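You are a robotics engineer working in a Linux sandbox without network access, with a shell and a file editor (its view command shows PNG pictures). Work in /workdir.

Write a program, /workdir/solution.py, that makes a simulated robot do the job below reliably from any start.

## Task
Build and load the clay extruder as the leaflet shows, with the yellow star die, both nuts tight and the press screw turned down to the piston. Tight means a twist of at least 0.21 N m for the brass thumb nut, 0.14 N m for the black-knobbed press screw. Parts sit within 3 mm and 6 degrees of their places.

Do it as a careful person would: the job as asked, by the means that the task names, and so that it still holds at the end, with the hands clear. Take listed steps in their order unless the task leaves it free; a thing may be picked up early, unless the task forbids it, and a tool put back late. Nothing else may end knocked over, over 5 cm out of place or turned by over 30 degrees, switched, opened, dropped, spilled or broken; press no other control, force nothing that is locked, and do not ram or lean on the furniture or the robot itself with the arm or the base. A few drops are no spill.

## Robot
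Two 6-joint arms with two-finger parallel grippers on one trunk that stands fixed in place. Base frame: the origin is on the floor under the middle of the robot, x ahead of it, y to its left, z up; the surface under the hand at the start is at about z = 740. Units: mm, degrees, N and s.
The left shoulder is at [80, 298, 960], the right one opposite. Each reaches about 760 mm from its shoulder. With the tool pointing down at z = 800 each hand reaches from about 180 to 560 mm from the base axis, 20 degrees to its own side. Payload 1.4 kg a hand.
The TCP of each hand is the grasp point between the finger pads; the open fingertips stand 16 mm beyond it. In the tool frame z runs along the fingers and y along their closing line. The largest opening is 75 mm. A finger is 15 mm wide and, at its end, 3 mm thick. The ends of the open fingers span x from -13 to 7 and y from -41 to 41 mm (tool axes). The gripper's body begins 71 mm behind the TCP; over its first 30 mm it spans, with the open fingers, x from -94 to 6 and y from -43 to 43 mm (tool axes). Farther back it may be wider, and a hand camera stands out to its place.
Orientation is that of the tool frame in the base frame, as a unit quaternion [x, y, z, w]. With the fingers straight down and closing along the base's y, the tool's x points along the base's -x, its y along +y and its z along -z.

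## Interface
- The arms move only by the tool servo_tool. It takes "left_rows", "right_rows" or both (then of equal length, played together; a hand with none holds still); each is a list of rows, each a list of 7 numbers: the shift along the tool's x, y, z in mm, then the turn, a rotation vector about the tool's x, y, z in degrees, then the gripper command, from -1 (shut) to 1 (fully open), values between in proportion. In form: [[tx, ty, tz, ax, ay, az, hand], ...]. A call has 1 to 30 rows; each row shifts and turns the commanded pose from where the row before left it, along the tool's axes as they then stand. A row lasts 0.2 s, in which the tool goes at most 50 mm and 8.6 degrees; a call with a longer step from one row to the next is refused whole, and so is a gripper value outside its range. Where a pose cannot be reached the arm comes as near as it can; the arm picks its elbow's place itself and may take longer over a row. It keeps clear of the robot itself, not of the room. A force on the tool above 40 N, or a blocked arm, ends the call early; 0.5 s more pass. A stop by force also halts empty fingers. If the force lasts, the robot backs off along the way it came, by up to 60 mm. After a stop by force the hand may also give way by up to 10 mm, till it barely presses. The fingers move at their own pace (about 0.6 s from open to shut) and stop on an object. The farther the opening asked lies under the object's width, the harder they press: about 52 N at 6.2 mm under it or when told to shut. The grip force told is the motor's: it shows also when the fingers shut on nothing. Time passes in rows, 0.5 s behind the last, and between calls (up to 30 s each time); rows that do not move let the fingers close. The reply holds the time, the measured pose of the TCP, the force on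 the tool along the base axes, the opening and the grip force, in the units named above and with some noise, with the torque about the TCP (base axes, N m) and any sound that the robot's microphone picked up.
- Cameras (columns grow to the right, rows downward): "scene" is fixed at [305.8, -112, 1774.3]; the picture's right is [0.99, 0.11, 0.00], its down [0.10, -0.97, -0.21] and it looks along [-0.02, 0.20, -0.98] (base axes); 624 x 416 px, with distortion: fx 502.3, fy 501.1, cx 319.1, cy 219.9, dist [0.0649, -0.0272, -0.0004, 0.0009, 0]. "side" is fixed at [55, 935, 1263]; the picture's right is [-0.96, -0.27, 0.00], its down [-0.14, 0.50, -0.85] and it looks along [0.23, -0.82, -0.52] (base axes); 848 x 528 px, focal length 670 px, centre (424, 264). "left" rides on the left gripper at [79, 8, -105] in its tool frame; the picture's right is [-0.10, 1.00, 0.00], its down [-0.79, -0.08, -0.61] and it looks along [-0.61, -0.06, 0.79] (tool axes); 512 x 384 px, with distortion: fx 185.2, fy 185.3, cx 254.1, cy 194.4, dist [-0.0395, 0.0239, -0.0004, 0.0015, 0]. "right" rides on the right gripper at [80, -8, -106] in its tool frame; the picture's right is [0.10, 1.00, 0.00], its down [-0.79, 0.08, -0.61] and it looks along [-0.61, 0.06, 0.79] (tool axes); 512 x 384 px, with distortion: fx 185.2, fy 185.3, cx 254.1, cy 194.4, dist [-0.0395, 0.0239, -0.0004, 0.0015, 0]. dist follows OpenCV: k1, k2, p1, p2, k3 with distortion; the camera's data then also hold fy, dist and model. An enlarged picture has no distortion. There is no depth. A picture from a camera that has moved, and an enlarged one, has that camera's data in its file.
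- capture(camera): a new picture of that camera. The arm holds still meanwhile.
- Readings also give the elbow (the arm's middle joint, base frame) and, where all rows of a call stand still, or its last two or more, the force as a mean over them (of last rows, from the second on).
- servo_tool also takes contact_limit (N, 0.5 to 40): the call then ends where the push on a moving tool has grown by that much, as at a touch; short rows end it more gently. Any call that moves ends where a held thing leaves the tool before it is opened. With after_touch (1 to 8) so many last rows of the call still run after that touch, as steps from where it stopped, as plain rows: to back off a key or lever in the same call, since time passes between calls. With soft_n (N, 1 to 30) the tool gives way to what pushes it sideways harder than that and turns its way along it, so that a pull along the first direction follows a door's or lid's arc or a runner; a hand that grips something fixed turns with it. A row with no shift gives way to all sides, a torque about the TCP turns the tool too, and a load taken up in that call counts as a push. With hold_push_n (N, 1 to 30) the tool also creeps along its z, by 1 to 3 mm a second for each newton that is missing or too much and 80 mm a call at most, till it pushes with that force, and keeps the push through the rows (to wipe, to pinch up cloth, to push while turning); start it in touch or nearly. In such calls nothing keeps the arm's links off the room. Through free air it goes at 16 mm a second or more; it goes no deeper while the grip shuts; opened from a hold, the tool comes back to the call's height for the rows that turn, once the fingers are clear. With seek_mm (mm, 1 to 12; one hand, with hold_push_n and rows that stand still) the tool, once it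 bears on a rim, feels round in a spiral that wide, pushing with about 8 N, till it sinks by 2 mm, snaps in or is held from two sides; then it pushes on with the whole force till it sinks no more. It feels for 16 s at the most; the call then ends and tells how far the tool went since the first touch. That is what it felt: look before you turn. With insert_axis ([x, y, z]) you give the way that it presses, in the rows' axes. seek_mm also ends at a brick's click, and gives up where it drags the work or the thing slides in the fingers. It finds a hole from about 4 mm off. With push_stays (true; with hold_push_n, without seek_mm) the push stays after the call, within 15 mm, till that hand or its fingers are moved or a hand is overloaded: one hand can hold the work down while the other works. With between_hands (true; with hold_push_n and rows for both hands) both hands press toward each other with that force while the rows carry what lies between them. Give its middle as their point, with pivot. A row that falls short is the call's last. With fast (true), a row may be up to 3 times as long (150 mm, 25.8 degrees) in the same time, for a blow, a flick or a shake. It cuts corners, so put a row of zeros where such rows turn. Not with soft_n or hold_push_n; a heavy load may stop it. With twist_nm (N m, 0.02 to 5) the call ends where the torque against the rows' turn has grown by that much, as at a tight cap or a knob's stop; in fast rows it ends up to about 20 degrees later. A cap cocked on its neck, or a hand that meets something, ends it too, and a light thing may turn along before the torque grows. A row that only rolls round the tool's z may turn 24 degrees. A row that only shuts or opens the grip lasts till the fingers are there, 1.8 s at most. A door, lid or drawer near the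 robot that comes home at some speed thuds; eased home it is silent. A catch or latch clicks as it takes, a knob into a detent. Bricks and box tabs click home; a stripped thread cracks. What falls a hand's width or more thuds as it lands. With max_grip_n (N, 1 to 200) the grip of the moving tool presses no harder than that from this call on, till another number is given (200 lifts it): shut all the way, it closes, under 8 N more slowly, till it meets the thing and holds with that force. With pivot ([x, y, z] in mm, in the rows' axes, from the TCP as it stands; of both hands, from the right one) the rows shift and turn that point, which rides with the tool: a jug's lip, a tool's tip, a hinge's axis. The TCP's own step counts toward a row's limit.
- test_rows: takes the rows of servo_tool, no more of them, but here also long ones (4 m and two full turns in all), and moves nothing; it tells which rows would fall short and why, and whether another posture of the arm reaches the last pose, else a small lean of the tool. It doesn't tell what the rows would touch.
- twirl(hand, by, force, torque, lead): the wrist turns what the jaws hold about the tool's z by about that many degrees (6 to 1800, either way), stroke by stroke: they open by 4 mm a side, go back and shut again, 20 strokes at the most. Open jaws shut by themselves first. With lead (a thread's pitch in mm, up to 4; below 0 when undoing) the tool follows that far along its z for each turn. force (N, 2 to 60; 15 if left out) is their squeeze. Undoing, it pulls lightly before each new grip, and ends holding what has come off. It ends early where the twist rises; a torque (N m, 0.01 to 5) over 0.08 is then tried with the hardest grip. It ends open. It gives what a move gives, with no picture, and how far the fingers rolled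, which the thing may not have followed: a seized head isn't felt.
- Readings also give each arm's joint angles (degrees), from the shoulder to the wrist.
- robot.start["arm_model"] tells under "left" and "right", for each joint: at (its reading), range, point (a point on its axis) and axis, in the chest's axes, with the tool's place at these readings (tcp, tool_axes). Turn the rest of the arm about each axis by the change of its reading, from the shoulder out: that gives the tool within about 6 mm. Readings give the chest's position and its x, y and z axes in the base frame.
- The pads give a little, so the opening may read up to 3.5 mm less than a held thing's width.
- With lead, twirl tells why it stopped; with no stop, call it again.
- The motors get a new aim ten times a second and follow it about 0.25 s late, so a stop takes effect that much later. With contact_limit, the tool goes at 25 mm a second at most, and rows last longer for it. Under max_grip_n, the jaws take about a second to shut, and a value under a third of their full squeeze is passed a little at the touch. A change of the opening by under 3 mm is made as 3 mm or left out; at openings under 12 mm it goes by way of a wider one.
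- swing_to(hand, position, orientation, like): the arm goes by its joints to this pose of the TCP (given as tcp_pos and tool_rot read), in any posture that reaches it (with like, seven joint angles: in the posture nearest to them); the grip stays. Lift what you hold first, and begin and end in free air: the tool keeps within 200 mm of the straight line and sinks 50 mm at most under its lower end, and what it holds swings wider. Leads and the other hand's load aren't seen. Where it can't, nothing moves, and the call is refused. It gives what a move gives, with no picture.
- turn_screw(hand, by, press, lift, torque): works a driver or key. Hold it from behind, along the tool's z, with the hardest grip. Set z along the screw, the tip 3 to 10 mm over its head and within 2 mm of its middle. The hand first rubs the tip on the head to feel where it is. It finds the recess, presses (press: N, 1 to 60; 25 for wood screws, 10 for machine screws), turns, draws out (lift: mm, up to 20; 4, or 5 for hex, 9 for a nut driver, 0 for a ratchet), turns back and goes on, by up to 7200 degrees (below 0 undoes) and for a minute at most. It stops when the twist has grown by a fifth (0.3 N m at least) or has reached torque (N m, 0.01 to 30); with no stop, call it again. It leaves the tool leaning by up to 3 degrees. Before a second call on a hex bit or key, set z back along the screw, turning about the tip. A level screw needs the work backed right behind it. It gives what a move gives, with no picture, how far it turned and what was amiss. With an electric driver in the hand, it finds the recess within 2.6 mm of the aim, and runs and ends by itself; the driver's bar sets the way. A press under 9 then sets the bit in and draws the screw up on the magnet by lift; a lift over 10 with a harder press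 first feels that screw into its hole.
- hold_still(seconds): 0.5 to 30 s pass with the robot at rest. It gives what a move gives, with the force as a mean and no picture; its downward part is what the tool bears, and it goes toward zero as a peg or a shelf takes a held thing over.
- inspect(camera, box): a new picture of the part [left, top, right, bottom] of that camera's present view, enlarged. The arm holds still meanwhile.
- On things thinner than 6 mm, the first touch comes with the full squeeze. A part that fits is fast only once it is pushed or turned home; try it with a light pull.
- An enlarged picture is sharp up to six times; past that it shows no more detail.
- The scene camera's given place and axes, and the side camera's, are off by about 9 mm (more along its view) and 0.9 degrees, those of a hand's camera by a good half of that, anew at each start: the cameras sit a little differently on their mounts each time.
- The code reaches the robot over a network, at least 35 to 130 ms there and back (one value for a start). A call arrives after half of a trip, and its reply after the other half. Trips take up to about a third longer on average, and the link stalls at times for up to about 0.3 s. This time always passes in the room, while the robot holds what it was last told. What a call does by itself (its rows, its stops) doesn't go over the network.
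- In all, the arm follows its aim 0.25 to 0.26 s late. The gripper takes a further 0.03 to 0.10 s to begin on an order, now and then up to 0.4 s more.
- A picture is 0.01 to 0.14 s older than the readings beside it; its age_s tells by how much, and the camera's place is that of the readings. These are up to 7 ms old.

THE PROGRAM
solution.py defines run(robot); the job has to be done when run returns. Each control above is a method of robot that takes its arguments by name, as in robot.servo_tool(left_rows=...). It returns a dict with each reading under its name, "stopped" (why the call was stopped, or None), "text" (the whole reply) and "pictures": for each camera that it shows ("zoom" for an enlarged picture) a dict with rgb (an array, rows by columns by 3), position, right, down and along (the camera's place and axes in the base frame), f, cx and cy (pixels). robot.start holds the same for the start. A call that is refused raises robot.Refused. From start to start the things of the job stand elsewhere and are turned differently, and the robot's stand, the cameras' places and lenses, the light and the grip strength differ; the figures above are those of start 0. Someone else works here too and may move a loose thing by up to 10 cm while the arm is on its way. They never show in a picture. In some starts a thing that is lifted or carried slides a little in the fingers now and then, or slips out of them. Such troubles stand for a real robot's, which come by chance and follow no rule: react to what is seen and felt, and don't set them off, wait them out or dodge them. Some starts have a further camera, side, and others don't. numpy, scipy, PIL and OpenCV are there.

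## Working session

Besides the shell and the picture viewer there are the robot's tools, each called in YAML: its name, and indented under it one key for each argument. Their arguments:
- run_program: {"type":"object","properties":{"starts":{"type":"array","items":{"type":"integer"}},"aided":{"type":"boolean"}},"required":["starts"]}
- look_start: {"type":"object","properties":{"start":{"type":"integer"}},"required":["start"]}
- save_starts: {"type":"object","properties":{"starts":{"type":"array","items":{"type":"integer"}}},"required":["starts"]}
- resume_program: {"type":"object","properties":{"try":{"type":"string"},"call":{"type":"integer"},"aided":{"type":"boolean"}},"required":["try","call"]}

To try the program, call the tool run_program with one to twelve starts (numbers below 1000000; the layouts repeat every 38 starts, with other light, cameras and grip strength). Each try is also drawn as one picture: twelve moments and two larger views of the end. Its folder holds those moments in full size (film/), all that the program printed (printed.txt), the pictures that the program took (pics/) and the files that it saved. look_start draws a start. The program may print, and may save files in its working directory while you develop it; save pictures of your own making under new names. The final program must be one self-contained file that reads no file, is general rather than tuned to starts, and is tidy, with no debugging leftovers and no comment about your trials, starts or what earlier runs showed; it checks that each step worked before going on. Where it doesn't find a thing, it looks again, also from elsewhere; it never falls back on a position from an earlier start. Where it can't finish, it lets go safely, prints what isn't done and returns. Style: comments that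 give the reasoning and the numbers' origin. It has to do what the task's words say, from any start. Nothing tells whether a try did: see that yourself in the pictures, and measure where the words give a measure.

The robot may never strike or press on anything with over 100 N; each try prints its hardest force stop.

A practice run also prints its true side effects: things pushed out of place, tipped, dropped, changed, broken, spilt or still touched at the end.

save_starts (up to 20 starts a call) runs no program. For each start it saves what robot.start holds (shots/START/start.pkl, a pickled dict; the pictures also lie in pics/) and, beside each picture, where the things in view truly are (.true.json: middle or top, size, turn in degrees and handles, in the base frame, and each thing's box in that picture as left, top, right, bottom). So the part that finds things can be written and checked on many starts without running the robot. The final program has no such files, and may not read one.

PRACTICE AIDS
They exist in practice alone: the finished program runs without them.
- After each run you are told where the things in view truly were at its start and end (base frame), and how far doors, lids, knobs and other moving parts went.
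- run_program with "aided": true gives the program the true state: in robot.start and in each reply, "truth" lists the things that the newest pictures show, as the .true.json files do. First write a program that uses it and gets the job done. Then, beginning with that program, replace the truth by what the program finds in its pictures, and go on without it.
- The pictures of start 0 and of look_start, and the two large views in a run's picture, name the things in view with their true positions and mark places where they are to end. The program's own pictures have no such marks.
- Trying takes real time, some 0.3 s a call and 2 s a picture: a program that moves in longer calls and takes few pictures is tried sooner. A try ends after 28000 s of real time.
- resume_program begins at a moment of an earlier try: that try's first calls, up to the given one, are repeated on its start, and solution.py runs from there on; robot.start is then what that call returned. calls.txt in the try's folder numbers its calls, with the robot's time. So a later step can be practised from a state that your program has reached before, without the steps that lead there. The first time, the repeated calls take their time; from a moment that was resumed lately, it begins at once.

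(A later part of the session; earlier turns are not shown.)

```bash
cd /workdir && cat src/00_head.py src/10_poses.py src/40_arm.py
```

```text
"""Builds and loads the clay extruder in the leaflet's order.

The scene camera finds the parts roughly. Each hand camera is calibrated on the
stand and its board, and then measures each part before it is gripped, in the
fingers and at its seat, by fitting the part's edges to enlarged pictures.

Lengths are in mm, angles in degrees. Poses are 4 x 4 matrices in the stand's
frame unless said otherwise: its origin lies on the board under the middle of
the stand, z points up and y along the line of the two rods.
"""
from collections import namedtuple
from functools import cached_property, lru_cache
from itertools import product

import cv2
import numpy as np
from scipy.spatial.transform import Rotation


# ---------------------------------------------------------------------- poses

def pose(axes=np.eye(3), at=(0, 0, 0)):
    T = np.eye(4)
    T[:3, :3], T[:3, 3] = axes, at
    return T


def shift(x=0, y=0, z=0):
    return pose(at=(x, y, z))


def turn(i, j, degrees):
    """The turn that takes axis i toward axis j."""
    T = np.eye(4)
    T[i, i] = T[j, j] = np.cos(np.radians(degrees))
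    T[j, i] = np.sin(np.radians(degrees))
    T[i, j] = -T[j, i]
    return T


def Rx(degrees):
    return turn(1, 2, degrees)


def Ry(degrees):
    return turn(2, 0, degrees)


def Rz(degrees):
    return turn(0, 1, degrees)


def inv(T):
    return pose(T[:3, :3].T, -T[:3, :3].T @ T[:3, 3])


def apply(T, points):
    return np.asarray(points, float) @ T[:3, :3].T + T[:3, 3]


def twist(x):
    """The pose, or stack of poses, for a shift and a rotation vector."""
    x = np.asarray(x, float)
    T = np.zeros(x.shape[:-1] + (4, 4))
    T[..., :3, :3] = Rotation.from_rotvec(x[..., 3:], degrees=True).as_matrix()
    T[..., :3, 3], T[..., 3, 3] = x[..., :3], 1
    return T


def untwist(T):
    return np.r_[T[:3, 3], Rotation.from_matrix(T[:3, :3]).as_rotvec(degrees=True)]


def adjoint(T):
    """Carries a small twist from T's own frame into its parent's frame."""
    A = np.zeros((6, 6))
    A[:3, :3] = A[3:, 3:] = T[:3, :3]
    A[:3, 3:] = np.radians(np.cross(np.eye(3), T[:3, 3])) @ T[:3, :3]
    return A


def carried(cov, T):
    return adjoint(T) @ cov @ adjoint(T).T


def spread(*sigmas):
    """The covariance of a twist: six sigmas, or one each for shift and turn."""
    return np.diag(np.square(np.repeat(sigmas, 6 // len(sigmas)), dtype=float))


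def norm(v):
    return np.linalg.norm(v, axis=-1)


def lean(T):
    """How far T's z axis is from pointing straight up."""
    return np.degrees(np.arccos(np.clip(T[2, 2], -1, 1)))


def heading(T):
    return np.degrees(np.arctan2(T[1, 0] - T[0, 1], T[0, 0] + T[1, 1]))


# ------------------------------------------------------------------- the arms

# The links' lengths and the joints' ranges are those of robot.start["arm_model"].
SHOULDERS = {"left": shift(60, 300, 960), "right": shift(60, -300, 960)}
UPPER, FORE, WRIST, HAND = 264, (245, 0, 60), 74, (-44, 0, -166.3)
LOWEST = np.array([-140, -88, -66, -178, -88, -118.])   # the elbow is straight at -76
HIGHEST = np.array([140, 118, 85, -2, 88, 118.])
DOWN = Ry(180)
PADS = (0, 0, 10)       # the middle of the finger pads, in the tool's frame


def links(q):
    """The frames of the six joints and of the tool, from the shoulder's frame."""
    frames = [Rz(q[0])]
    for step in (shift(20) @ Ry(q[1]), shift(z=UPPER) @ Ry(q[2]), shift(*FORE) @ Ry(q[3]),
                 shift(z=-WRIST) @ Rx(q[4]), Rz(q[5]), shift(*HAND) @ DOWN):
        frames.append(frames[-1] @ step)
    return np.array(frames)


def joint_axes(frames):
    return frames[np.arange(6), :3, [2, 1, 1, 1, 0, 2]]


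def jacobian_at(frames, T):
    """The twist of T, in its own axes, for a degree of each joint."""
    axes = joint_axes(frames)
    sweep = np.radians(np.cross(axes, T[:3, 3] - frames[:6, :3, 3]))
    return np.c_[sweep @ T[:3, :3], axes @ T[:3, :3]].T


def joints_for(T):
    """The joint angles for a tool pose or a stack of them; not a number beyond reach."""
    axes = T[..., :3, :3] @ DOWN[:3, :3]
    wrist = T[..., :3, 3] - axes @ HAND
    swing = np.arctan2(wrist[..., 1], wrist[..., 0])
    c, s = np.cos(swing)[..., None], np.sin(swing)[..., None]
    out, side = c * axes[..., 0, :] + s * axes[..., 1, :], c * axes[..., 1, :] - s * axes[..., 0, :]
    pitch = np.arctan2(out[..., 2], axes[..., 2, 2])
    x = norm(wrist[..., :2]) - 20 + WRIST * np.sin(pitch)
    z = wrist[..., 2] + WRIST * np.cos(pitch)
    fore = norm(FORE)
    cosine = (x * x + z * z - UPPER ** 2 - fore ** 2) / (2 * UPPER * fore)
    bend = np.arccos(np.where(abs(cosine) < 1, cosine, np.nan))
    shoulder = np.arctan2(x, z) - np.arctan2(fore * np.sin(bend), UPPER + fore * cosine)
    elbow = bend - np.arctan2(FORE[0], FORE[2])
    return np.degrees(np.stack([swing, shoulder, elbow, pitch - shoulder - elbow,
                                -np.arcsin(np.clip(side[..., 2], -1, 1)),
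                                np.arctan2(side[..., 0], side[..., 1])], -1))


def room(q):
    """How far the joints are from the nearest end of their ranges; negative beyond reach."""
    return np.nan_to_num(np.minimum(q - LOWEST, HIGHEST - q).min(-1), nan=-99)


def weight_torques(frames):
    """The torques (N m) of the links' weight, from rough masses (kg) of an arm of this size."""
    at, axes = frames[:, :3, 3], joint_axes(frames)
    masses = np.array([1.3, 1, .45, .4, .35, .6])
    places = np.array([(at[1] + at[2]) / 2, (at[2] + at[3]) / 2, at[3], at[4],
                       *apply(frames[6], [(-44, 0, -130), (-35, 0, -75)])])
    borne = np.array([2, 3, 3, 4, 5, 6]) > np.arange(6)[:, None]
    moments = (borne * masses) @ places - (borne @ masses)[:, None] * at[:6]
    return (np.cross(moments, [0, 0, -9.81e-3]) * axes).sum(1)


class Calibration:
    """Where an arm truly is for given readings.

    Five groups of six numbers explain the difference to about 0.3 mm: the joints'
    zero errors, their sag per N m of weight, their flex per degree that they trail
    the command, and twists of the shoulder and of the camera on its mount.
    """
    USUAL = np.r_[np.zeros(6), 0, .04, 0, .3, .7, 0, .35, .06, .04, .06, .22, .15, np.zeros(12)]
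    SIGMA = np.r_[np.full(6, 2.5), .01, .03, .03, .25, .4, .1, .12, .05, .05, .08, .1, .1,
                  15, 15, 15, 1.2, 1.2, 1.2, 6, 6, 8, .6, .6, .6]
    REST = spread(.35, .08)     # what the model leaves unexplained at the camera

    def __init__(self, shoulder, mount):
        self.given_shoulder, self.given_mount = shoulder, mount
        self.values, self.cov = self.USUAL.copy(), np.diag(self.SIGMA ** 2)
        self.records = []
        self.update()

    def update(self):
        self.zero, self.sag, self.flex, at_shoulder, at_mount = self.values.reshape(5, 6)
        self.shoulder = self.given_shoulder @ twist(at_shoulder)
        self.mount = self.given_mount @ twist(at_mount)

    def error(self, q, trail):
        return self.zero + self.sag * weight_torques(links(q)) + self.flex * trail

    def frames(self, q, trail):
        return self.shoulder @ links(q + self.error(q, trail))

    def camera(self, q, trail):
        """The camera's pose, and its twist for a unit of each value."""
        frames = self.frames(q, trail)
        camera = frames[6] @ self.mount
        joints = jacobian_at(frames, camera)
        return camera, np.hstack([joints, joints * weight_torques(links(q)), joints * trail,
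                                  adjoint(inv(camera) @ self.shoulder), np.eye(6)])

    def learn(self, q, trail, camera, information):
        """Adds a measured camera pose and solves again, distrusting those that disagree."""
        information = information @ np.linalg.inv(np.eye(6) + self.REST @ information)
        self.records.append((q, trail, camera, information))
        for attempt in range(3):
            total = np.diag(self.SIGMA ** -2.)
            pull = total @ (self.USUAL - self.values)
            for q, trail, camera, information in self.records:
                model, slopes = self.camera(q, trail)
                miss = untwist(inv(model) @ camera)
                weight = 1 / (1 + (miss @ information @ miss) / 30) if attempt else 1
                total += weight * slopes.T @ information @ slopes
                pull += weight * slopes.T @ information @ miss
            self.cov = np.linalg.inv(total)
            self.values = self.values + self.cov @ pull
            self.update()


class Arm:
    """One arm, steered by its joint readings so that the true tool gets where it should."""

    # How far (degrees) friction leaves each joint behind its command, as measured in free air.
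    FRICTION = np.array([.2, .65, .45, .5, .45, .45])
    STIFFNESS = np.array([80, 80, 80, 10, 10, 10])      # N m a radian, measured under a known weight

    def __init__(self, robot, name):
        self.robot, self.name = robot, name
        self.read(robot.start)
        self.command, self.opening, self.held = self.q.copy(), 75., None
        read_tool = SHOULDERS[name] @ links(self.q)[6]
        mount = inv(read_tool) @ camera_place(robot.start["pictures"][name])
        self.model = Calibration(SHOULDERS[name], mount)
        self.lag = np.array([-self.FRICTION, self.FRICTION])    # after a move down, and up

    def read(self, reply):
        """Blends the joint and tool readings, which are rounded in different ways."""
        self.reply = {key[len(self.name) + 1:]: v for key, v in reply.items() if key.startswith(self.name)}
        j, side = self.reply["joint angles"], 1 if self.name == "left" else -1
        q = np.array([-side * j[0], j[1], j[3] - 90, j[4] - 90, side * (j[5] - 90), side * j[6]])
        frames = SHOULDERS[self.name] @ links(q)
        tool = pose(Rotation.from_quat(self.reply["tool_rot"]).as_matrix(), self.reply["tcp_pos"])
        noise = np.repeat([.1, .06], 3)
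        slopes = jacobian_at(frames, frames[6]) / noise[:, None]
        miss = untwist(inv(frames[6]) @ tool) / noise
        self.q = q + np.linalg.solve(slopes.T @ slopes + np.eye(6) / .04 ** 2, slopes.T @ miss)

    @property
    def width(self):
        return self.reply["grip_width"]

    def grips(self, width):
        """Whether the shut fingers hold something that wide; the pads give by up to 3.5 mm."""
        return abs(self.width - width + 1) < 4

    @property
    def trail(self):
        return self.q - self.command

    @property
    def tool(self):
        return self.model.frames(self.q, self.trail)[6]

    def rough_joints(self, T):
        return joints_for(inv(self.model.shoulder) @ T) - self.model.zero

    def joints(self, T):
        """The readings at which the true tool is at T."""
        q = self.rough_joints(T)
        if room(q) < -3:
            raise Setback("a pose is out of reach")
        return q + self.model.zero - self.model.error(q, self.trail)

    def send(self, commands, **options):
        """Plays one row for each set of joint commands."""
        grip = float(np.clip(self.opening / 37.5 - 1, -1, 1))
        for first in range(0, len(commands), 30):
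            batch = commands[first:first + 30]
            tools = [links(q)[6] for q in (self.command, *batch)]
            rows = [[*map(float, untwist(inv(a) @ b)), grip] for a, b in zip(tools, tools[1:])]
            try:
                reply = self.robot.servo_tool(**{self.name + "_rows": rows}, **options)
            except self.robot.Refused as refusal:
                raise Setback(f"a move was refused: {refusal}") from None
            self.read(reply)
            self.command = np.array(batch[-1])
            if reply["stopped"]:
                self.command = self.q.copy()
                raise Setback(f"the {self.name} arm was stopped: {reply['stopped']}")

    def bend(self, q, force, at):
        """How far the command must lead for a force at a point given in the tool's frame."""
        frames = self.model.shoulder @ links(q)
        slopes = jacobian_at(frames, pose(at=apply(frames[6], at)))[:3]
        return np.degrees(np.degrees(slopes.T @ force) / 1000 / self.STIFFNESS)

    def lead(self, q, step):
        """The command that ends a step of the joints at q, against friction and the load.

        Every move comes with a tremor of some tenths of a degree. A joint that is to
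        stay is commanded to the middle of its friction band, where that can't shift it.
        """
        share = np.clip(step / .3, -1, 1) * np.where(abs(step) > 1, 1, .85)
        command = q + self.lag.mean(0) + share * (self.lag[1] - self.lag[0]) / 2
        return command + self.bend(q, (0, 0, self.held.kind.weight), self.held.middle) if self.held else command

    def follow(self, waypoints, pace=35, push=0, **options):
        """Goes through the waypoints (readings) at a pace in mm a row, eased in and out."""
        steps = np.diff([self.q, *waypoints], axis=0)
        path = [self.command] + [self.lead(q, step) + self.bend(q, (0, 0, -push), PADS)
                                 for q, step in zip(waypoints, steps)]
        fine = np.vstack([np.linspace(a, b, int(abs(b - a).max() / 2) + 1, endpoint=False)
                          for a, b in zip(path, path[1:])] + [path[-1]])
        tools = [links(q)[6] for q in fine]
        moves = np.array([untwist(inv(a) @ b) for a, b in zip(tools, tools[1:])])
        effort = np.maximum(norm(moves[:, :3]) / pace, norm(moves[:, 3:]) / np.clip(pace / 2, 3, 7))
        done = np.r_[0, np.cumsum(effort + 1e-9)]
        n = int(np.ceil(done[-1] + min(2, 2 * done[-1])))
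        speed = np.minimum(np.minimum(np.arange(n), np.arange(n)[::-1]) + 1, 3)
        at = np.cumsum(speed) / speed.sum() * done[-1]
        self.send(np.transpose([np.interp(at, done, column) for column in fine.T]), **options)

    def go(self, goal, pace=35):
        """One move through free air, from which the joints' present friction is learnt."""
        step = goal - self.q
        self.follow([goal], pace)
        if norm((links(goal) - links(self.q))[6, :3, 3]) > 16:
            raise Setback(f"something is in the {self.name} hand's way")
        short = np.clip(goal - self.q, -1, 1)
        far = abs(step) > 1
        self.lag += short * np.where(far, np.where([step < 0, step > 0], .55, .15), .25)
        band = np.clip((self.lag[1] - self.lag[0]) / 2, .4 * self.FRICTION, 2 * self.FRICTION)
        self.lag = np.clip(self.lag.mean(0), -2, 2) + [-band, band]

    def axes_at(self, T):
        """Level axes at T, with x along the arm's reach, in which direction it is least exact."""
        way = (T - self.model.shoulder)[:2, 3]
        return shift(*T[:3, 3]) @ Rz(np.degrees(np.arctan2(way[1], way[0])))

    def settle(self, T, within, point=np.eye(4), tries=6):
        """Corrects until the point (a pose in the tool's frame) is where T puts it: within
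        so much along the reach, across it and in height, and turned by less than a degree."""
        scale = 1 / np.r_[within, 1.5, 1.5, 1]
        for attempt in range(tries + 1):
            here = self.axes_at(self.tool @ point)
            miss = untwist(inv(here) @ T @ inv(self.tool) @ here) * scale
            if norm(miss) < 1 or attempt == tries:
                break
            goal = self.joints(T)
            if norm(miss / scale) < 6:
                slopes = jacobian_at(self.model.frames(self.q, self.trail), here)
                goal = self.q + fewest_steps(slopes * scale[:, None], miss)
            self.go(goal, pace=12)
        say('    settled', attempt, miss / scale)
        return norm(miss) < 1

    def bear(self, T, force, at, rows=3):
        """Moves in touch with something: to T, pushing with the force at a point of the tool's frame."""
        goal = self.joints(T)
        command = self.lead(goal, goal - self.q) + self.bend(goal, force, at)
        self.send(np.linspace(self.command, command, rows + 1)[1:])

    def twist_on(self, point, step):
        """The clockwise torque (N m) that the hand puts on an upright axis through the point.

        The joints are springs, so their lag tells it more finely than the force reading.
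        """
        slopes = jacobian_at(self.model.frames(self.q, self.trail), pose(at=point))
        slopes[:3] = np.degrees(slopes[:3]) / 1000
        lag = np.radians(self.lead(self.q, step) - self.command)
        compliance = slopes.T / self.STIFFNESS[:, None] / np.radians(.3)
        prior = np.diag(np.array([3, 3, 3, .08, .08, 2]) ** -2.)
        return np.linalg.solve(compliance.T @ compliance + prior, compliance.T @ lag / np.radians(.3))

    def relax(self):
        """Takes away what push is left, so that the hand stays put when it lets go."""
        self.send(np.linspace(self.command, self.q + self.lag.mean(0), 3)[1:])

    def grip(self, opening, **options):
        self.opening = opening
        self.send([self.command], **options)

    def look(self, hiders, *regions):
        """Pictures of the regions: each some points, or None for the whole view."""
        camera, slopes = self.model.camera(self.q, self.trail)
        doubt = 3 * (slopes @ self.model.cov @ slopes.T + self.model.REST)
        views = [zoom(self.robot, self.name, r if r is None else apply(inv(camera), r)) for r in regions]
        return Sight(views, camera, doubt, [*hiders, Thing(finger_shape(round(self.width)), self.tool)])


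def fewest_steps(slopes, miss):
    """Joint steps that remove most of a miss. Each joint that moves stops a little
    off (the sigmas below, in degrees), so only those worth that risk take part."""
    risk = norm(slopes.T * np.array([.08, .2, .25, .2, .12, .15])[:, None]) ** 2
    best, least = np.zeros(6), np.inf
    for subset in range(1, 64):
        used = np.array([subset >> j & 1 for j in range(6)], bool)
        A = slopes[:, used]
        step = np.linalg.solve(A.T @ A + np.diag(risk[used]), A.T @ miss)
        cost = norm(miss - A @ step) ** 2 + risk[used] @ (1 + step ** 2)
        if cost < least and abs(step).min() > .06:
            best, least = np.zeros(6), cost
            best[used] = step
    return best


class Setback(Exception):
    """A step did not go as planned; the job looks again and tries anew."""



class Stuck(Setback):
    """The hand or its load does not come free."""
```

```bash
cd /workdir && cat src/45_hand.py src/50_parts.py src/60_plan.py
```

```text
# ------------------------------------------------------------ the hand's bulk

# A finger is a wedge, measured in pictures (tool axes): at each z, its back edge's x and its thickness.
FINGER_Z = (-67, -60, -52, -48, -38, -20, 1, 15.7)
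FINGER_BACK = (-97, -97, -97, -80, -60, -40, -20, -6.5)
FINGER_THICK = (25, 25, 22, 21, 17.5, 11, 7, 3)
FINGER_FRONT = 6.3


@lru_cache
def finger_shape(width):
    """Both fingers as stacks of boxes, a little too large, for what they hide."""
    boxes = []
    for z0, z1 in ((-60, -40), (-40, -20), (-20, -2), (-2, 8), (8, 17.5)):
        back, thick = np.interp(z0, FINGER_Z, FINGER_BACK) - 1, np.interp(z0, FINGER_Z, FINGER_THICK) + 2
        front = FINGER_FRONT + 1.5
        boxes += [Box((front - back) / 2, thick / 2, z0, z1, (front + back) / 2, y * (width + thick - 2) / 2)
                  for y in (-1, 1)]
    return Shape(*boxes)


def ball_grid(xs, ys, zs, radius):
    points = np.array(np.meshgrid(xs, ys, zs)).reshape(3, -1).T
    return np.c_[points, np.full(len(points), radius)]


@lru_cache
def hand_balls(width):
    """The hand as balls (x, y, z, radius) in the tool's frame; the fingers' are mere points."""
    balls = []
    for z in np.linspace(FINGER_Z[0], FINGER_Z[-1], 21):
        back, thick = np.interp(z, FINGER_Z, FINGER_BACK), np.interp(z, FINGER_Z, FINGER_THICK)
        xs = np.linspace(back, FINGER_FRONT, int((FINGER_FRONT - back) / 6) + 2)
        for side in (-1, 1):
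            balls.append(ball_grid(xs, side * (width / 2 + thick), z, 0))
            balls.append(ball_grid(xs[[0, -1]], side * (width / 2 + thick * np.array([0, .33, .67])), z, 0))
            balls.append(ball_grid(xs[1:-1:2], side * width / 2, z, 0))
    balls += [ball_grid(np.linspace(-87, 1, 10), np.linspace(-35, 35, 8), (-68, -78), 8),   # body
              ball_grid(-44, 0, np.linspace(-95, -185, 7), 31),                             # motor
              ball_grid(-80, (-12, 12), (-90, -105), 14),                                   # its plug
              ball_grid(np.linspace(-10, 75, 10), (-4, 4), -121, 8),                        # stalk
              ball_grid(88, (-8, 8), -116, 28)]                                             # camera
    return np.vstack(balls)


def arm_balls(frames, width):
    """The hand, the wrist's motors and the forearm as balls, for the arm's true frames."""
    hand = hand_balls(round(width))
    wrist = [apply(frames[4], (68, 0, 0)), *np.linspace(frames[2, :3, 3], frames[3, :3, 3], 5),
             frames[4, :3, 3]]
    return np.vstack([np.c_[apply(frames[6], hand[:, :3]), hand[:, 3]], np.c_[wrist, np.full(7, 45)]])


def clearance(balls, things, enough=30):
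    """The least gap between the balls and the things, counted up to enough."""
    points, radii = balls[:, :3], balls[:, 3]
    least = enough
    for thing in things:
        corners = apply(thing.place, thing.shape.corners)
        outside = np.maximum(corners.min(0) - points, points - corners.max(0))
        near = np.maximum(np.maximum(outside[:, 0], outside[:, 1]), outside[:, 2]) - radii < least
        if near.any():
            least = min(least, (thing.distance(points[near]) - radii[near]).min())
    return least


# ------------------------------------------------------------------ the parts

class Kind:
    """A kind of part: its shape, which has its origin in the middle of its foot, and how to grip it.

    The fingers close along y, on one of the widths in holds. Their tips reach down to one of
    the heights given with it, which leave the part's lower end free for what it goes into.
    The part looks the same in so many turns about its axis as alike says. Side is its
    lean when tipped over, and spin how much a turn about its axis shows in a picture.
    """

    def __init__(self, name, shape, colour, weight, holds, alike=24, two_ended=False,
                 squeeze=200, offsets=(0,), side=90, centre=None, spin=.1, pitch=0, turning_grip=0, tight=0):
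        self.name, self.shape, self.colour, self.weight, self.squeeze = name, shape, colour, weight, squeeze
        self.width, self.round, self.two_ended = max(holds), alike == 24, two_ended
        self.turns, self.side, self.spin = np.array([Rz(360 / alike * k) for k in range(alike)]), Rx(side), spin
        self.pitch, self.turning_grip, self.tight = pitch, turning_grip, tight
        self.head = (shape.solids[0].low + shape.solids[0].high) / 2    # the middle of its bulk
        self.centre = self.head if centre is None else np.array([0, 0, centre])     # of its mass
        grips = []
        for (width, tips), tilt, x in product(holds.items(), np.arange(-120, 121, 7.5), offsets):
            # A tilt lets a corner of the fingertips dip lower.
            corner = np.radians(min(abs(tilt), 45))
            dip = (FINGER_Z[-1] - PADS[2]) * np.cos(corner) + FINGER_FRONT * np.sin(corner)
            for rank, tip in enumerate(tips):
                tool = shift(x, 0, tip + dip) @ Ry(-tilt) @ DOWN @ shift(z=-PADS[2])
                hand = hand_balls(round(width) + 6)
                if (shape.distance(apply(tool, hand[:, :3])) - hand[:, 3]).min() > 2.2:
                    grips.append((tool, width, ((tilt - 5) / 30) ** 2 + rank + abs(x) / (2 if self.round else 20)))
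        self.grips, self.widths, self.grip_costs = map(np.array, zip(*grips))

    @cached_property
    def lies(self):
        """Ways in which the part may lie, some 20 degrees apart."""
        yaws = [0] if self.round else range(0, 360 // len(self.turns), 20)
        flat = [np.eye(4)] if self.two_ended else [np.eye(4), Rx(180)]
        return ([Rz(yaw) @ T for T in flat for yaw in yaws]
                + [Rz(yaw) @ self.side for yaw in range(0, 180 if self.two_ended else 360, 22)])

    def lies_like(self, place):
        """The ways of lying that could be mistaken for this one from afar."""
        axes = pose(place[:3, :3])
        ways = [axes] if self.two_ended else [axes, axes @ Rx(180)]
        return ways + [T for T in self.lies if self.round and lean(T) % 180 < 1 and norm(T[2] - axes[2]) > .1]

    @cached_property
    def inside(self):
        """Points all through the part's bulk."""
        bulk = self.shape.solids[0]
        points = np.random.default_rng(0).uniform(bulk.low, bulk.high, (300, 3))
        return points[np.all([bulk.distance(points) < -1, *(h.distance(points) > 1 for h in self.shape.holes)], 0)]

    def flipped(self, place):
        """The place with the part's bulk turned end for end."""
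        return place @ shift(z=2 * self.head[2]) @ Rx(180)

    def alike(self, place):
        """All poses that come to the same as this one. Those of a tipped round part begin with its y level."""
        ends = [T for T in (place, self.flipped(place)) if lean(T) < 135] if self.two_ended else [place]
        if self.round and 8 < lean(place) < 172:
            ends = [T @ Rz(np.degrees(np.arctan2(-T[2, 1], -T[2, 0]))) for T in ends]
        return np.vstack([T @ self.turns for T in ends])


# A colour is a list of ranges of the three numbers in Survey.colours, measured in all kinds of
# light. Glare bleaches brass and clay, the piston's top is glossy, and steel mirrors anything.
ANY = [((-9, -9, -9), (9, 9, 9))]
PALE, DULL = [((-.15, -.15, -.22), (.17, .15, 9))], [((-.15, -.15, -9), (.17, .15, .1))]
BLACK = [((-.15, -.15, -9), (.25, .15, -.47))]
YELLOW, RED = [((-.12, -9, -.15), (.14, -.04, 9))], [((.12, -.18, -.5), (9, .15, 9))]
BRASS = [((-.1, -9, -9), (.45, -.45, 9)), ((-.1, -9, .17), (.15, .03, 9))]
TERRACOTTA = [((.28, -.55, -.7), (.8, -.12, 9)), ((.1, -.55, .14), (.8, -.12, 9))]

TILE = Kind("white tile", tile_shape(), PALE, 1, {50: (4.5,)}, alike=4, two_ended=True)
HOLDER = Kind("die holder", holder_shape(), PALE, 2.3, {58: (2.2,)}, alike=2, offsets=range(-48, 29, 4))
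DIE = Kind("yellow star die", puck_shape(23, 13, 1, 1), YELLOW, .4, {46: (6.2,)}, two_ended=True)
BARREL = Kind("barrel", barrel_shape(), ANY, 1.5, {55: (35, 44)})
SLUG = Kind("clay slug", puck_shape(19, 40, 2.4, 2.7), TERRACOTTA, 1, {38: (24,)}, two_ended=True, squeeze=15)
PISTON = Kind("piston", puck_shape(19.3, 24, 1.3, 1.4), DULL, .4, {38.6: (13.5,)}, two_ended=True)
SPACER = Kind("spacer", spacer_shape(), ANY, .9, {15.6: (48, 57)}, two_ended=True, offsets=(0, 3, -3))
YOKE = Kind("yoke", yoke_shape(), RED, 4, {36: (2,)}, alike=2, offsets=(0, -20, 20))
NUT = Kind("thumb nut", nut_shape(), BRASS, .7, {29: (5, 2, -1)}, pitch=1.25, turning_grip=30, tight=.48)
SCREW = Kind("press screw", screw_shape(), BLACK, .8, {44: (57, 54), 11: (32, 25)}, side=74, centre=42, spin=18,
             pitch=1.75, turning_grip=16, tight=.36)

# The leaflet's steps. The heights follow from the parts' sizes: where a part's foot
# meets what it goes into or onto, where it is let go, and where it ends.
# Some go into a part that has play of its own, which is then measured, too.
Step = namedtuple("Step", "kind spot entry release seat into", defaults=[None])
STEPS = (Step(TILE, shift(), 12, 10, 10),
         Step(HOLDER, Rz(90), ROD_TOP, 42, 42),
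         Step(DIE, shift(), 54, 50, 50, HOLDER),
         Step(BARREL, shift(), 63, 54, 54, DIE),
         Step(SLUG, shift(), 114, 92.5, 63, BARREL),
         Step(PISTON, shift(), 114, 103, 103, BARREL),
         *(Step(SPACER, shift(y=y), ROD_TOP, 54, 54) for y in RODS),
         Step(YOKE, Rz(90), ROD_TOP, 128, 128),
         *(Step(NUT, shift(y=y), ROD_TOP, 145.3, 138) for y in RODS),
         Step(SCREW, shift(), 143, 137.6, 127, YOKE))
LAST_STEP = {step.kind: step for step in STEPS}


class Part(Thing):
    def __init__(self, kind, place):
        super().__init__(kind.shape, place)
        self.kind, self.perched = kind, False       # perched: lying on what is built


def floor_under(points, stand):
    """The height of the table, the board or the stand's plate under each point."""
    floor = TABLE
    for box, at in ((BOARD, np.eye(4)), (STAND.solids[0], stand.place)):
        off = abs((points - apply(at, (box.low + box.high) / 2)) @ at[:3, :2]) - (box.high - box.low)[:2] / 2
        inside = -np.maximum(off[..., 0], off[..., 1])
        # A step counts in full from 2.5 mm inside, since a part may lean against its side.
        floor = floor + (box.high[2] - box.low[2]) * np.clip(inside / 2.5, 0, 1)
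    return floor


def settled(kind, place, stand):
    """The place after the part has tipped about its centre of mass till it can sink no further."""
    centre = apply(place, kind.centre)
    axes = place[:3, :3]
    tips = np.array([(0, 0, 0, x, y, 0) for x in (0, -1, 1) for y in (0, -1, 1)])
    for size in (4, 1, .25):
        for _ in range(12):
            tried = twist(size * tips)[:, :3, :3] @ axes
            skin = (kind.shape.skin[::2] - kind.centre) @ tried.transpose(0, 2, 1) + centre
            lifts = (floor_under(skin, stand) - skin[..., 2]).max(1)
            best = (lifts + .001 * norm(tips)).argmin()
            axes = tried[best]
            if best == 0:
                break
    return pose(axes, centre - axes @ kind.centre + (0, 0, lifts[best]))


def uneven(kind, place, stand):
    """Whether a part that lies about there may reach across a step of the floor."""
    skin = apply(place, kind.shape.skin[::5])
    return np.ptp(floor_under(skin + np.array([(4, 4, 0), (-4, -4, 0)])[:, None], stand)) > 1


def evidence(found):
    """Chance alone puts a quarter of the edge points on a step. Few things lie upside down."""
    return (found.score - .25) * found.count * (.8 if lean(found.pose) > 135 else 1)


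def locate(sight, kind, spot, lies, stand, on_top=True, tries=200, keep=3):
    """Fits a part that is seen toward the spot, lying in one of the given ways.

    The spot is the middle of the part's bulk or, if on_top and the part lies flat, of its top.
    """
    shape, eye, to_camera = kind.shape, sight.camera[:3, 3], inv(sight.camera)

    def lay(place, point, through):
        """Slides the point along its line of sight till the part rests."""
        height = through[2]
        for _ in range(3):
            aim = eye + (through - eye) * (eye[2] - height) / (eye[2] - through[2])
            place = settled(kind, shift(*aim - apply(place, point)) @ place, stand)
            height = apply(place, point)[2]
        return place

    def doubt(place, along, yaw):
        tilt = 3 if lean(place) % 180 > 1 and uneven(kind, place, stand) else 1
        level = inv(place) @ shift(*apply(place, kind.head))
        cov = carried(spread(along, along, tilt / 3, tilt, tilt, yaw), level) + spread(.05, .05)
        if kind.round:
            cov[5], cov[:, 5], cov[5, 5] = 0, 0, kind.spin ** 2
        return cov

    def search(place, slack):
        cov = doubt(place, slack, 9)
        if kind is SPACER and on_top and lean(place) > 45:     # a lying tube's spot may be either end
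            cov[2, 2] += 25 ** 2
        merit, found = sight.search(shape, to_camera @ place, cov, tries=tries)
        return merit, sight.camera @ found

    def best(pairs, count):
        return [place for _, place in sorted(pairs, key=lambda pair: -pair[0])[:count]]

    tops = [(on_top and lean(T) % 180 < 1) * T[2, :3] * (shape.solids[0].high - kind.head)[2] for T in lies]
    places = best([search(lay(T, kind.head + top, spot), 4) for T, top in zip(lies, tops)], keep)
    # Near a step, a few mm decide whether the part lies level or tips over it.
    tipped = []
    for place in places:
        head, known = apply(place, kind.head), [place]
        for offset in ((6, 6, 0), (-6, -6, 0), (6, -6, 0), (-6, 6, 0)) if uneven(kind, place, stand) else ():
            other = settled(kind, shift(*offset) @ place, stand)
            if all(norm(other[:3, 2] - T[:3, 2]) > .12 for T in known):
                known.append(other)
                tipped.append(search(other, 5))
    fits = []
    for place in places + best(tipped, keep):
        guess = lay(place, kind.head, apply(place, kind.head))
        guess = guess if norm(guess[:3, 2] - place[:3, 2]) < .2 else place
        fits.append(sight.find(shape, guess, doubt(guess, 2, 5), wide=not on_top))
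    return max(fits, key=evidence)


# ------------------------------------------------------------------- planning

RIM, SHALLOW = 4.5, 4.5
STROKE = 120
HOVER = 45      # the hand waits this far above a grip, which leaves the fingertips above any part


def gap(arm, q, things, width=None, held=None, enough=30):
    """The room round the arm, and the thing in its hand (tool's frame), at these readings."""
    frames = arm.model.shoulder @ links(q + arm.model.zero)
    balls = arm_balls(frames, arm.width if width is None else width)
    if held:
        skin = apply(frames[6] @ held.place, held.shape.skin)
        balls = np.vstack([balls, np.c_[skin, np.zeros(len(skin))]])
    return clearance(balls, things, enough)


def strain(q):
    """A cost for postures near the joints' ends, with a stretched elbow or a bent wrist."""
    cost = (np.maximum(15 - room(q), 0) / 6) ** 2 + (q[..., 4] / 45) ** 2 + (q[..., 5] / 120) ** 2
    return np.where(room(q) > 4, cost + (np.minimum(q[..., 2] + 30, 0) / 20) ** 2, np.inf)


class Site:
    """All ways in which one arm can hold a part at a place and lift it straight up by rise.

    Costs start as those of the posture alone; the slow test for room is added
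    only for the grips that come into question.
    """

    def __init__(self, arm, kind, place, rise, things, free=False, play=None, turns=0):
        self.arm, self.kind, self.place, self.rise, self.things = arm, kind, place, rise, things
        self.widths = kind.widths + (play or (3 if free else 7))
        self.tools = kind.alike(place)[None] @ kind.grips[:, None]
        self.low, self.high = (arm.rough_joints(shift(z=z) @ self.tools) for z in (0, rise))
        self.costs = (strain(self.low) + strain(self.high)) / 2
        self.turns = np.arange(turns + 1)
        self.costs = np.mean([np.roll(self.costs, k, 1) for k in self.turns], 0)
        if not free:   # on the table, the hand's back or its camera would strike it beyond 50 degrees
            self.costs[self.tools[..., 2, 2] > -np.cos(np.radians(60))] = np.inf
        self.tested = np.zeros(self.costs.shape, bool)

    def test(self, grip, k):
        low, width = self.low[grip, k], self.widths[grip]
        least = 10
        if gap(self.arm, low, [GROUND], width) < 1:
            least = 0
        for q in self.low[grip, k - self.turns[1:]]:
            least = min(least, gap(self.arm, q, self.things, width, enough=10))
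        for share in np.linspace(0, 1, 2 + int(self.rise / 35)):
            if least > 1:
                q = self.arm.rough_joints(shift(z=share * self.rise) @ self.tools[grip, k])
                least = min(least, gap(self.arm, q, self.things, width, enough=10))
        self.costs[grip, k] += ((10 - least) / 4) ** 2 if least > 1 else np.inf
        self.tested[grip, k] = True


Leg = namedtuple("Leg", "cost arm grip start end")


def best_leg(start, end, limit=np.inf):
    """The cheapest grip that serves at both sites, or None if none costs less than the limit."""
    while start.arm is end.arm:
        totals = start.kind.grip_costs + start.costs.min(1) + end.costs.min(1)
        grip = totals.argmin()
        if totals[grip] >= limit:
            return None
        ends = [(site, site.costs[grip].argmin()) for site in (start, end)]
        untested = [(site, k) for site, k in ends if not site.tested[grip, k]]
        if not untested:
            return Leg(totals[grip], start.arm, grip, *(site.tools[grip, k] for site, k in ends))
        untested[0][0].test(grip, untested[0][1])


def best_stroke(site, grips, steps):
    """The grip and first heading with which the arm most easily turns a part by steps of 15 degrees."""
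    runs = (np.arange(24)[:, None] - np.arange(steps + 1)) % 24
    while True:
        totals = site.kind.grip_costs[grips, None] + 2 * site.costs[grips][:, runs].mean(-1)
        row, first = np.unravel_index(totals.argmin(), totals.shape)
        if totals[row, first] == np.inf:
            return None
        untested = [k for k in runs[first] if not site.tested[grips[row], k]]
        if not untested:
            return totals[row, first], grips[row], 15 * first
        site.test(grips[row], untested[0])


def free_path(arm, goal, things, held=None, margin=20):
    """Waypoints to the goal that keep the margin, or near the ends what room the ends have."""
    ends = np.array([arm.q, goal])
    gaps = np.array([gap(arm, q, things, held=held) for q in ends])

    def clear(a, b):
        line = np.linspace(a, b, int(abs(b - a).max() / 1.5) + 2)
        for q in line[np.random.default_rng(0).permutation(len(line))]:
            needed = min(margin, (gaps - 2 + .7 * abs(q - ends).max(1)).min())
            if gap(arm, q, things, held=held, enough=margin) < needed:
                return False
        return True

    if clear(*ends):
        return [goal]
    # Leaning the upper arm back and raising the forearm takes the hand up and in.
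    lifts = [size * np.array(way) for size in (0, 4, 8, 13, 20, 30, 45)
             for way in ((0, -1, 0, 1, 0, 0), (0, -1, 1, 0, 0, 0), (0, -.3, -.7, 1, 0, 0), (0, -1, 0, 0, 0, 0))][3:]
    vias = [[q + lift for lift in lifts if room(q + lift) > 1 and clear(q, q + lift)] for q in ends]
    pairs = [(a, b) for a in vias[0] for b in vias[1]]
    for a, b in sorted(pairs, key=lambda pair: norm(pair - ends).sum()):
        if clear(a, b):
            return [a, b, goal]
    raise Setback("no free way was found")
```

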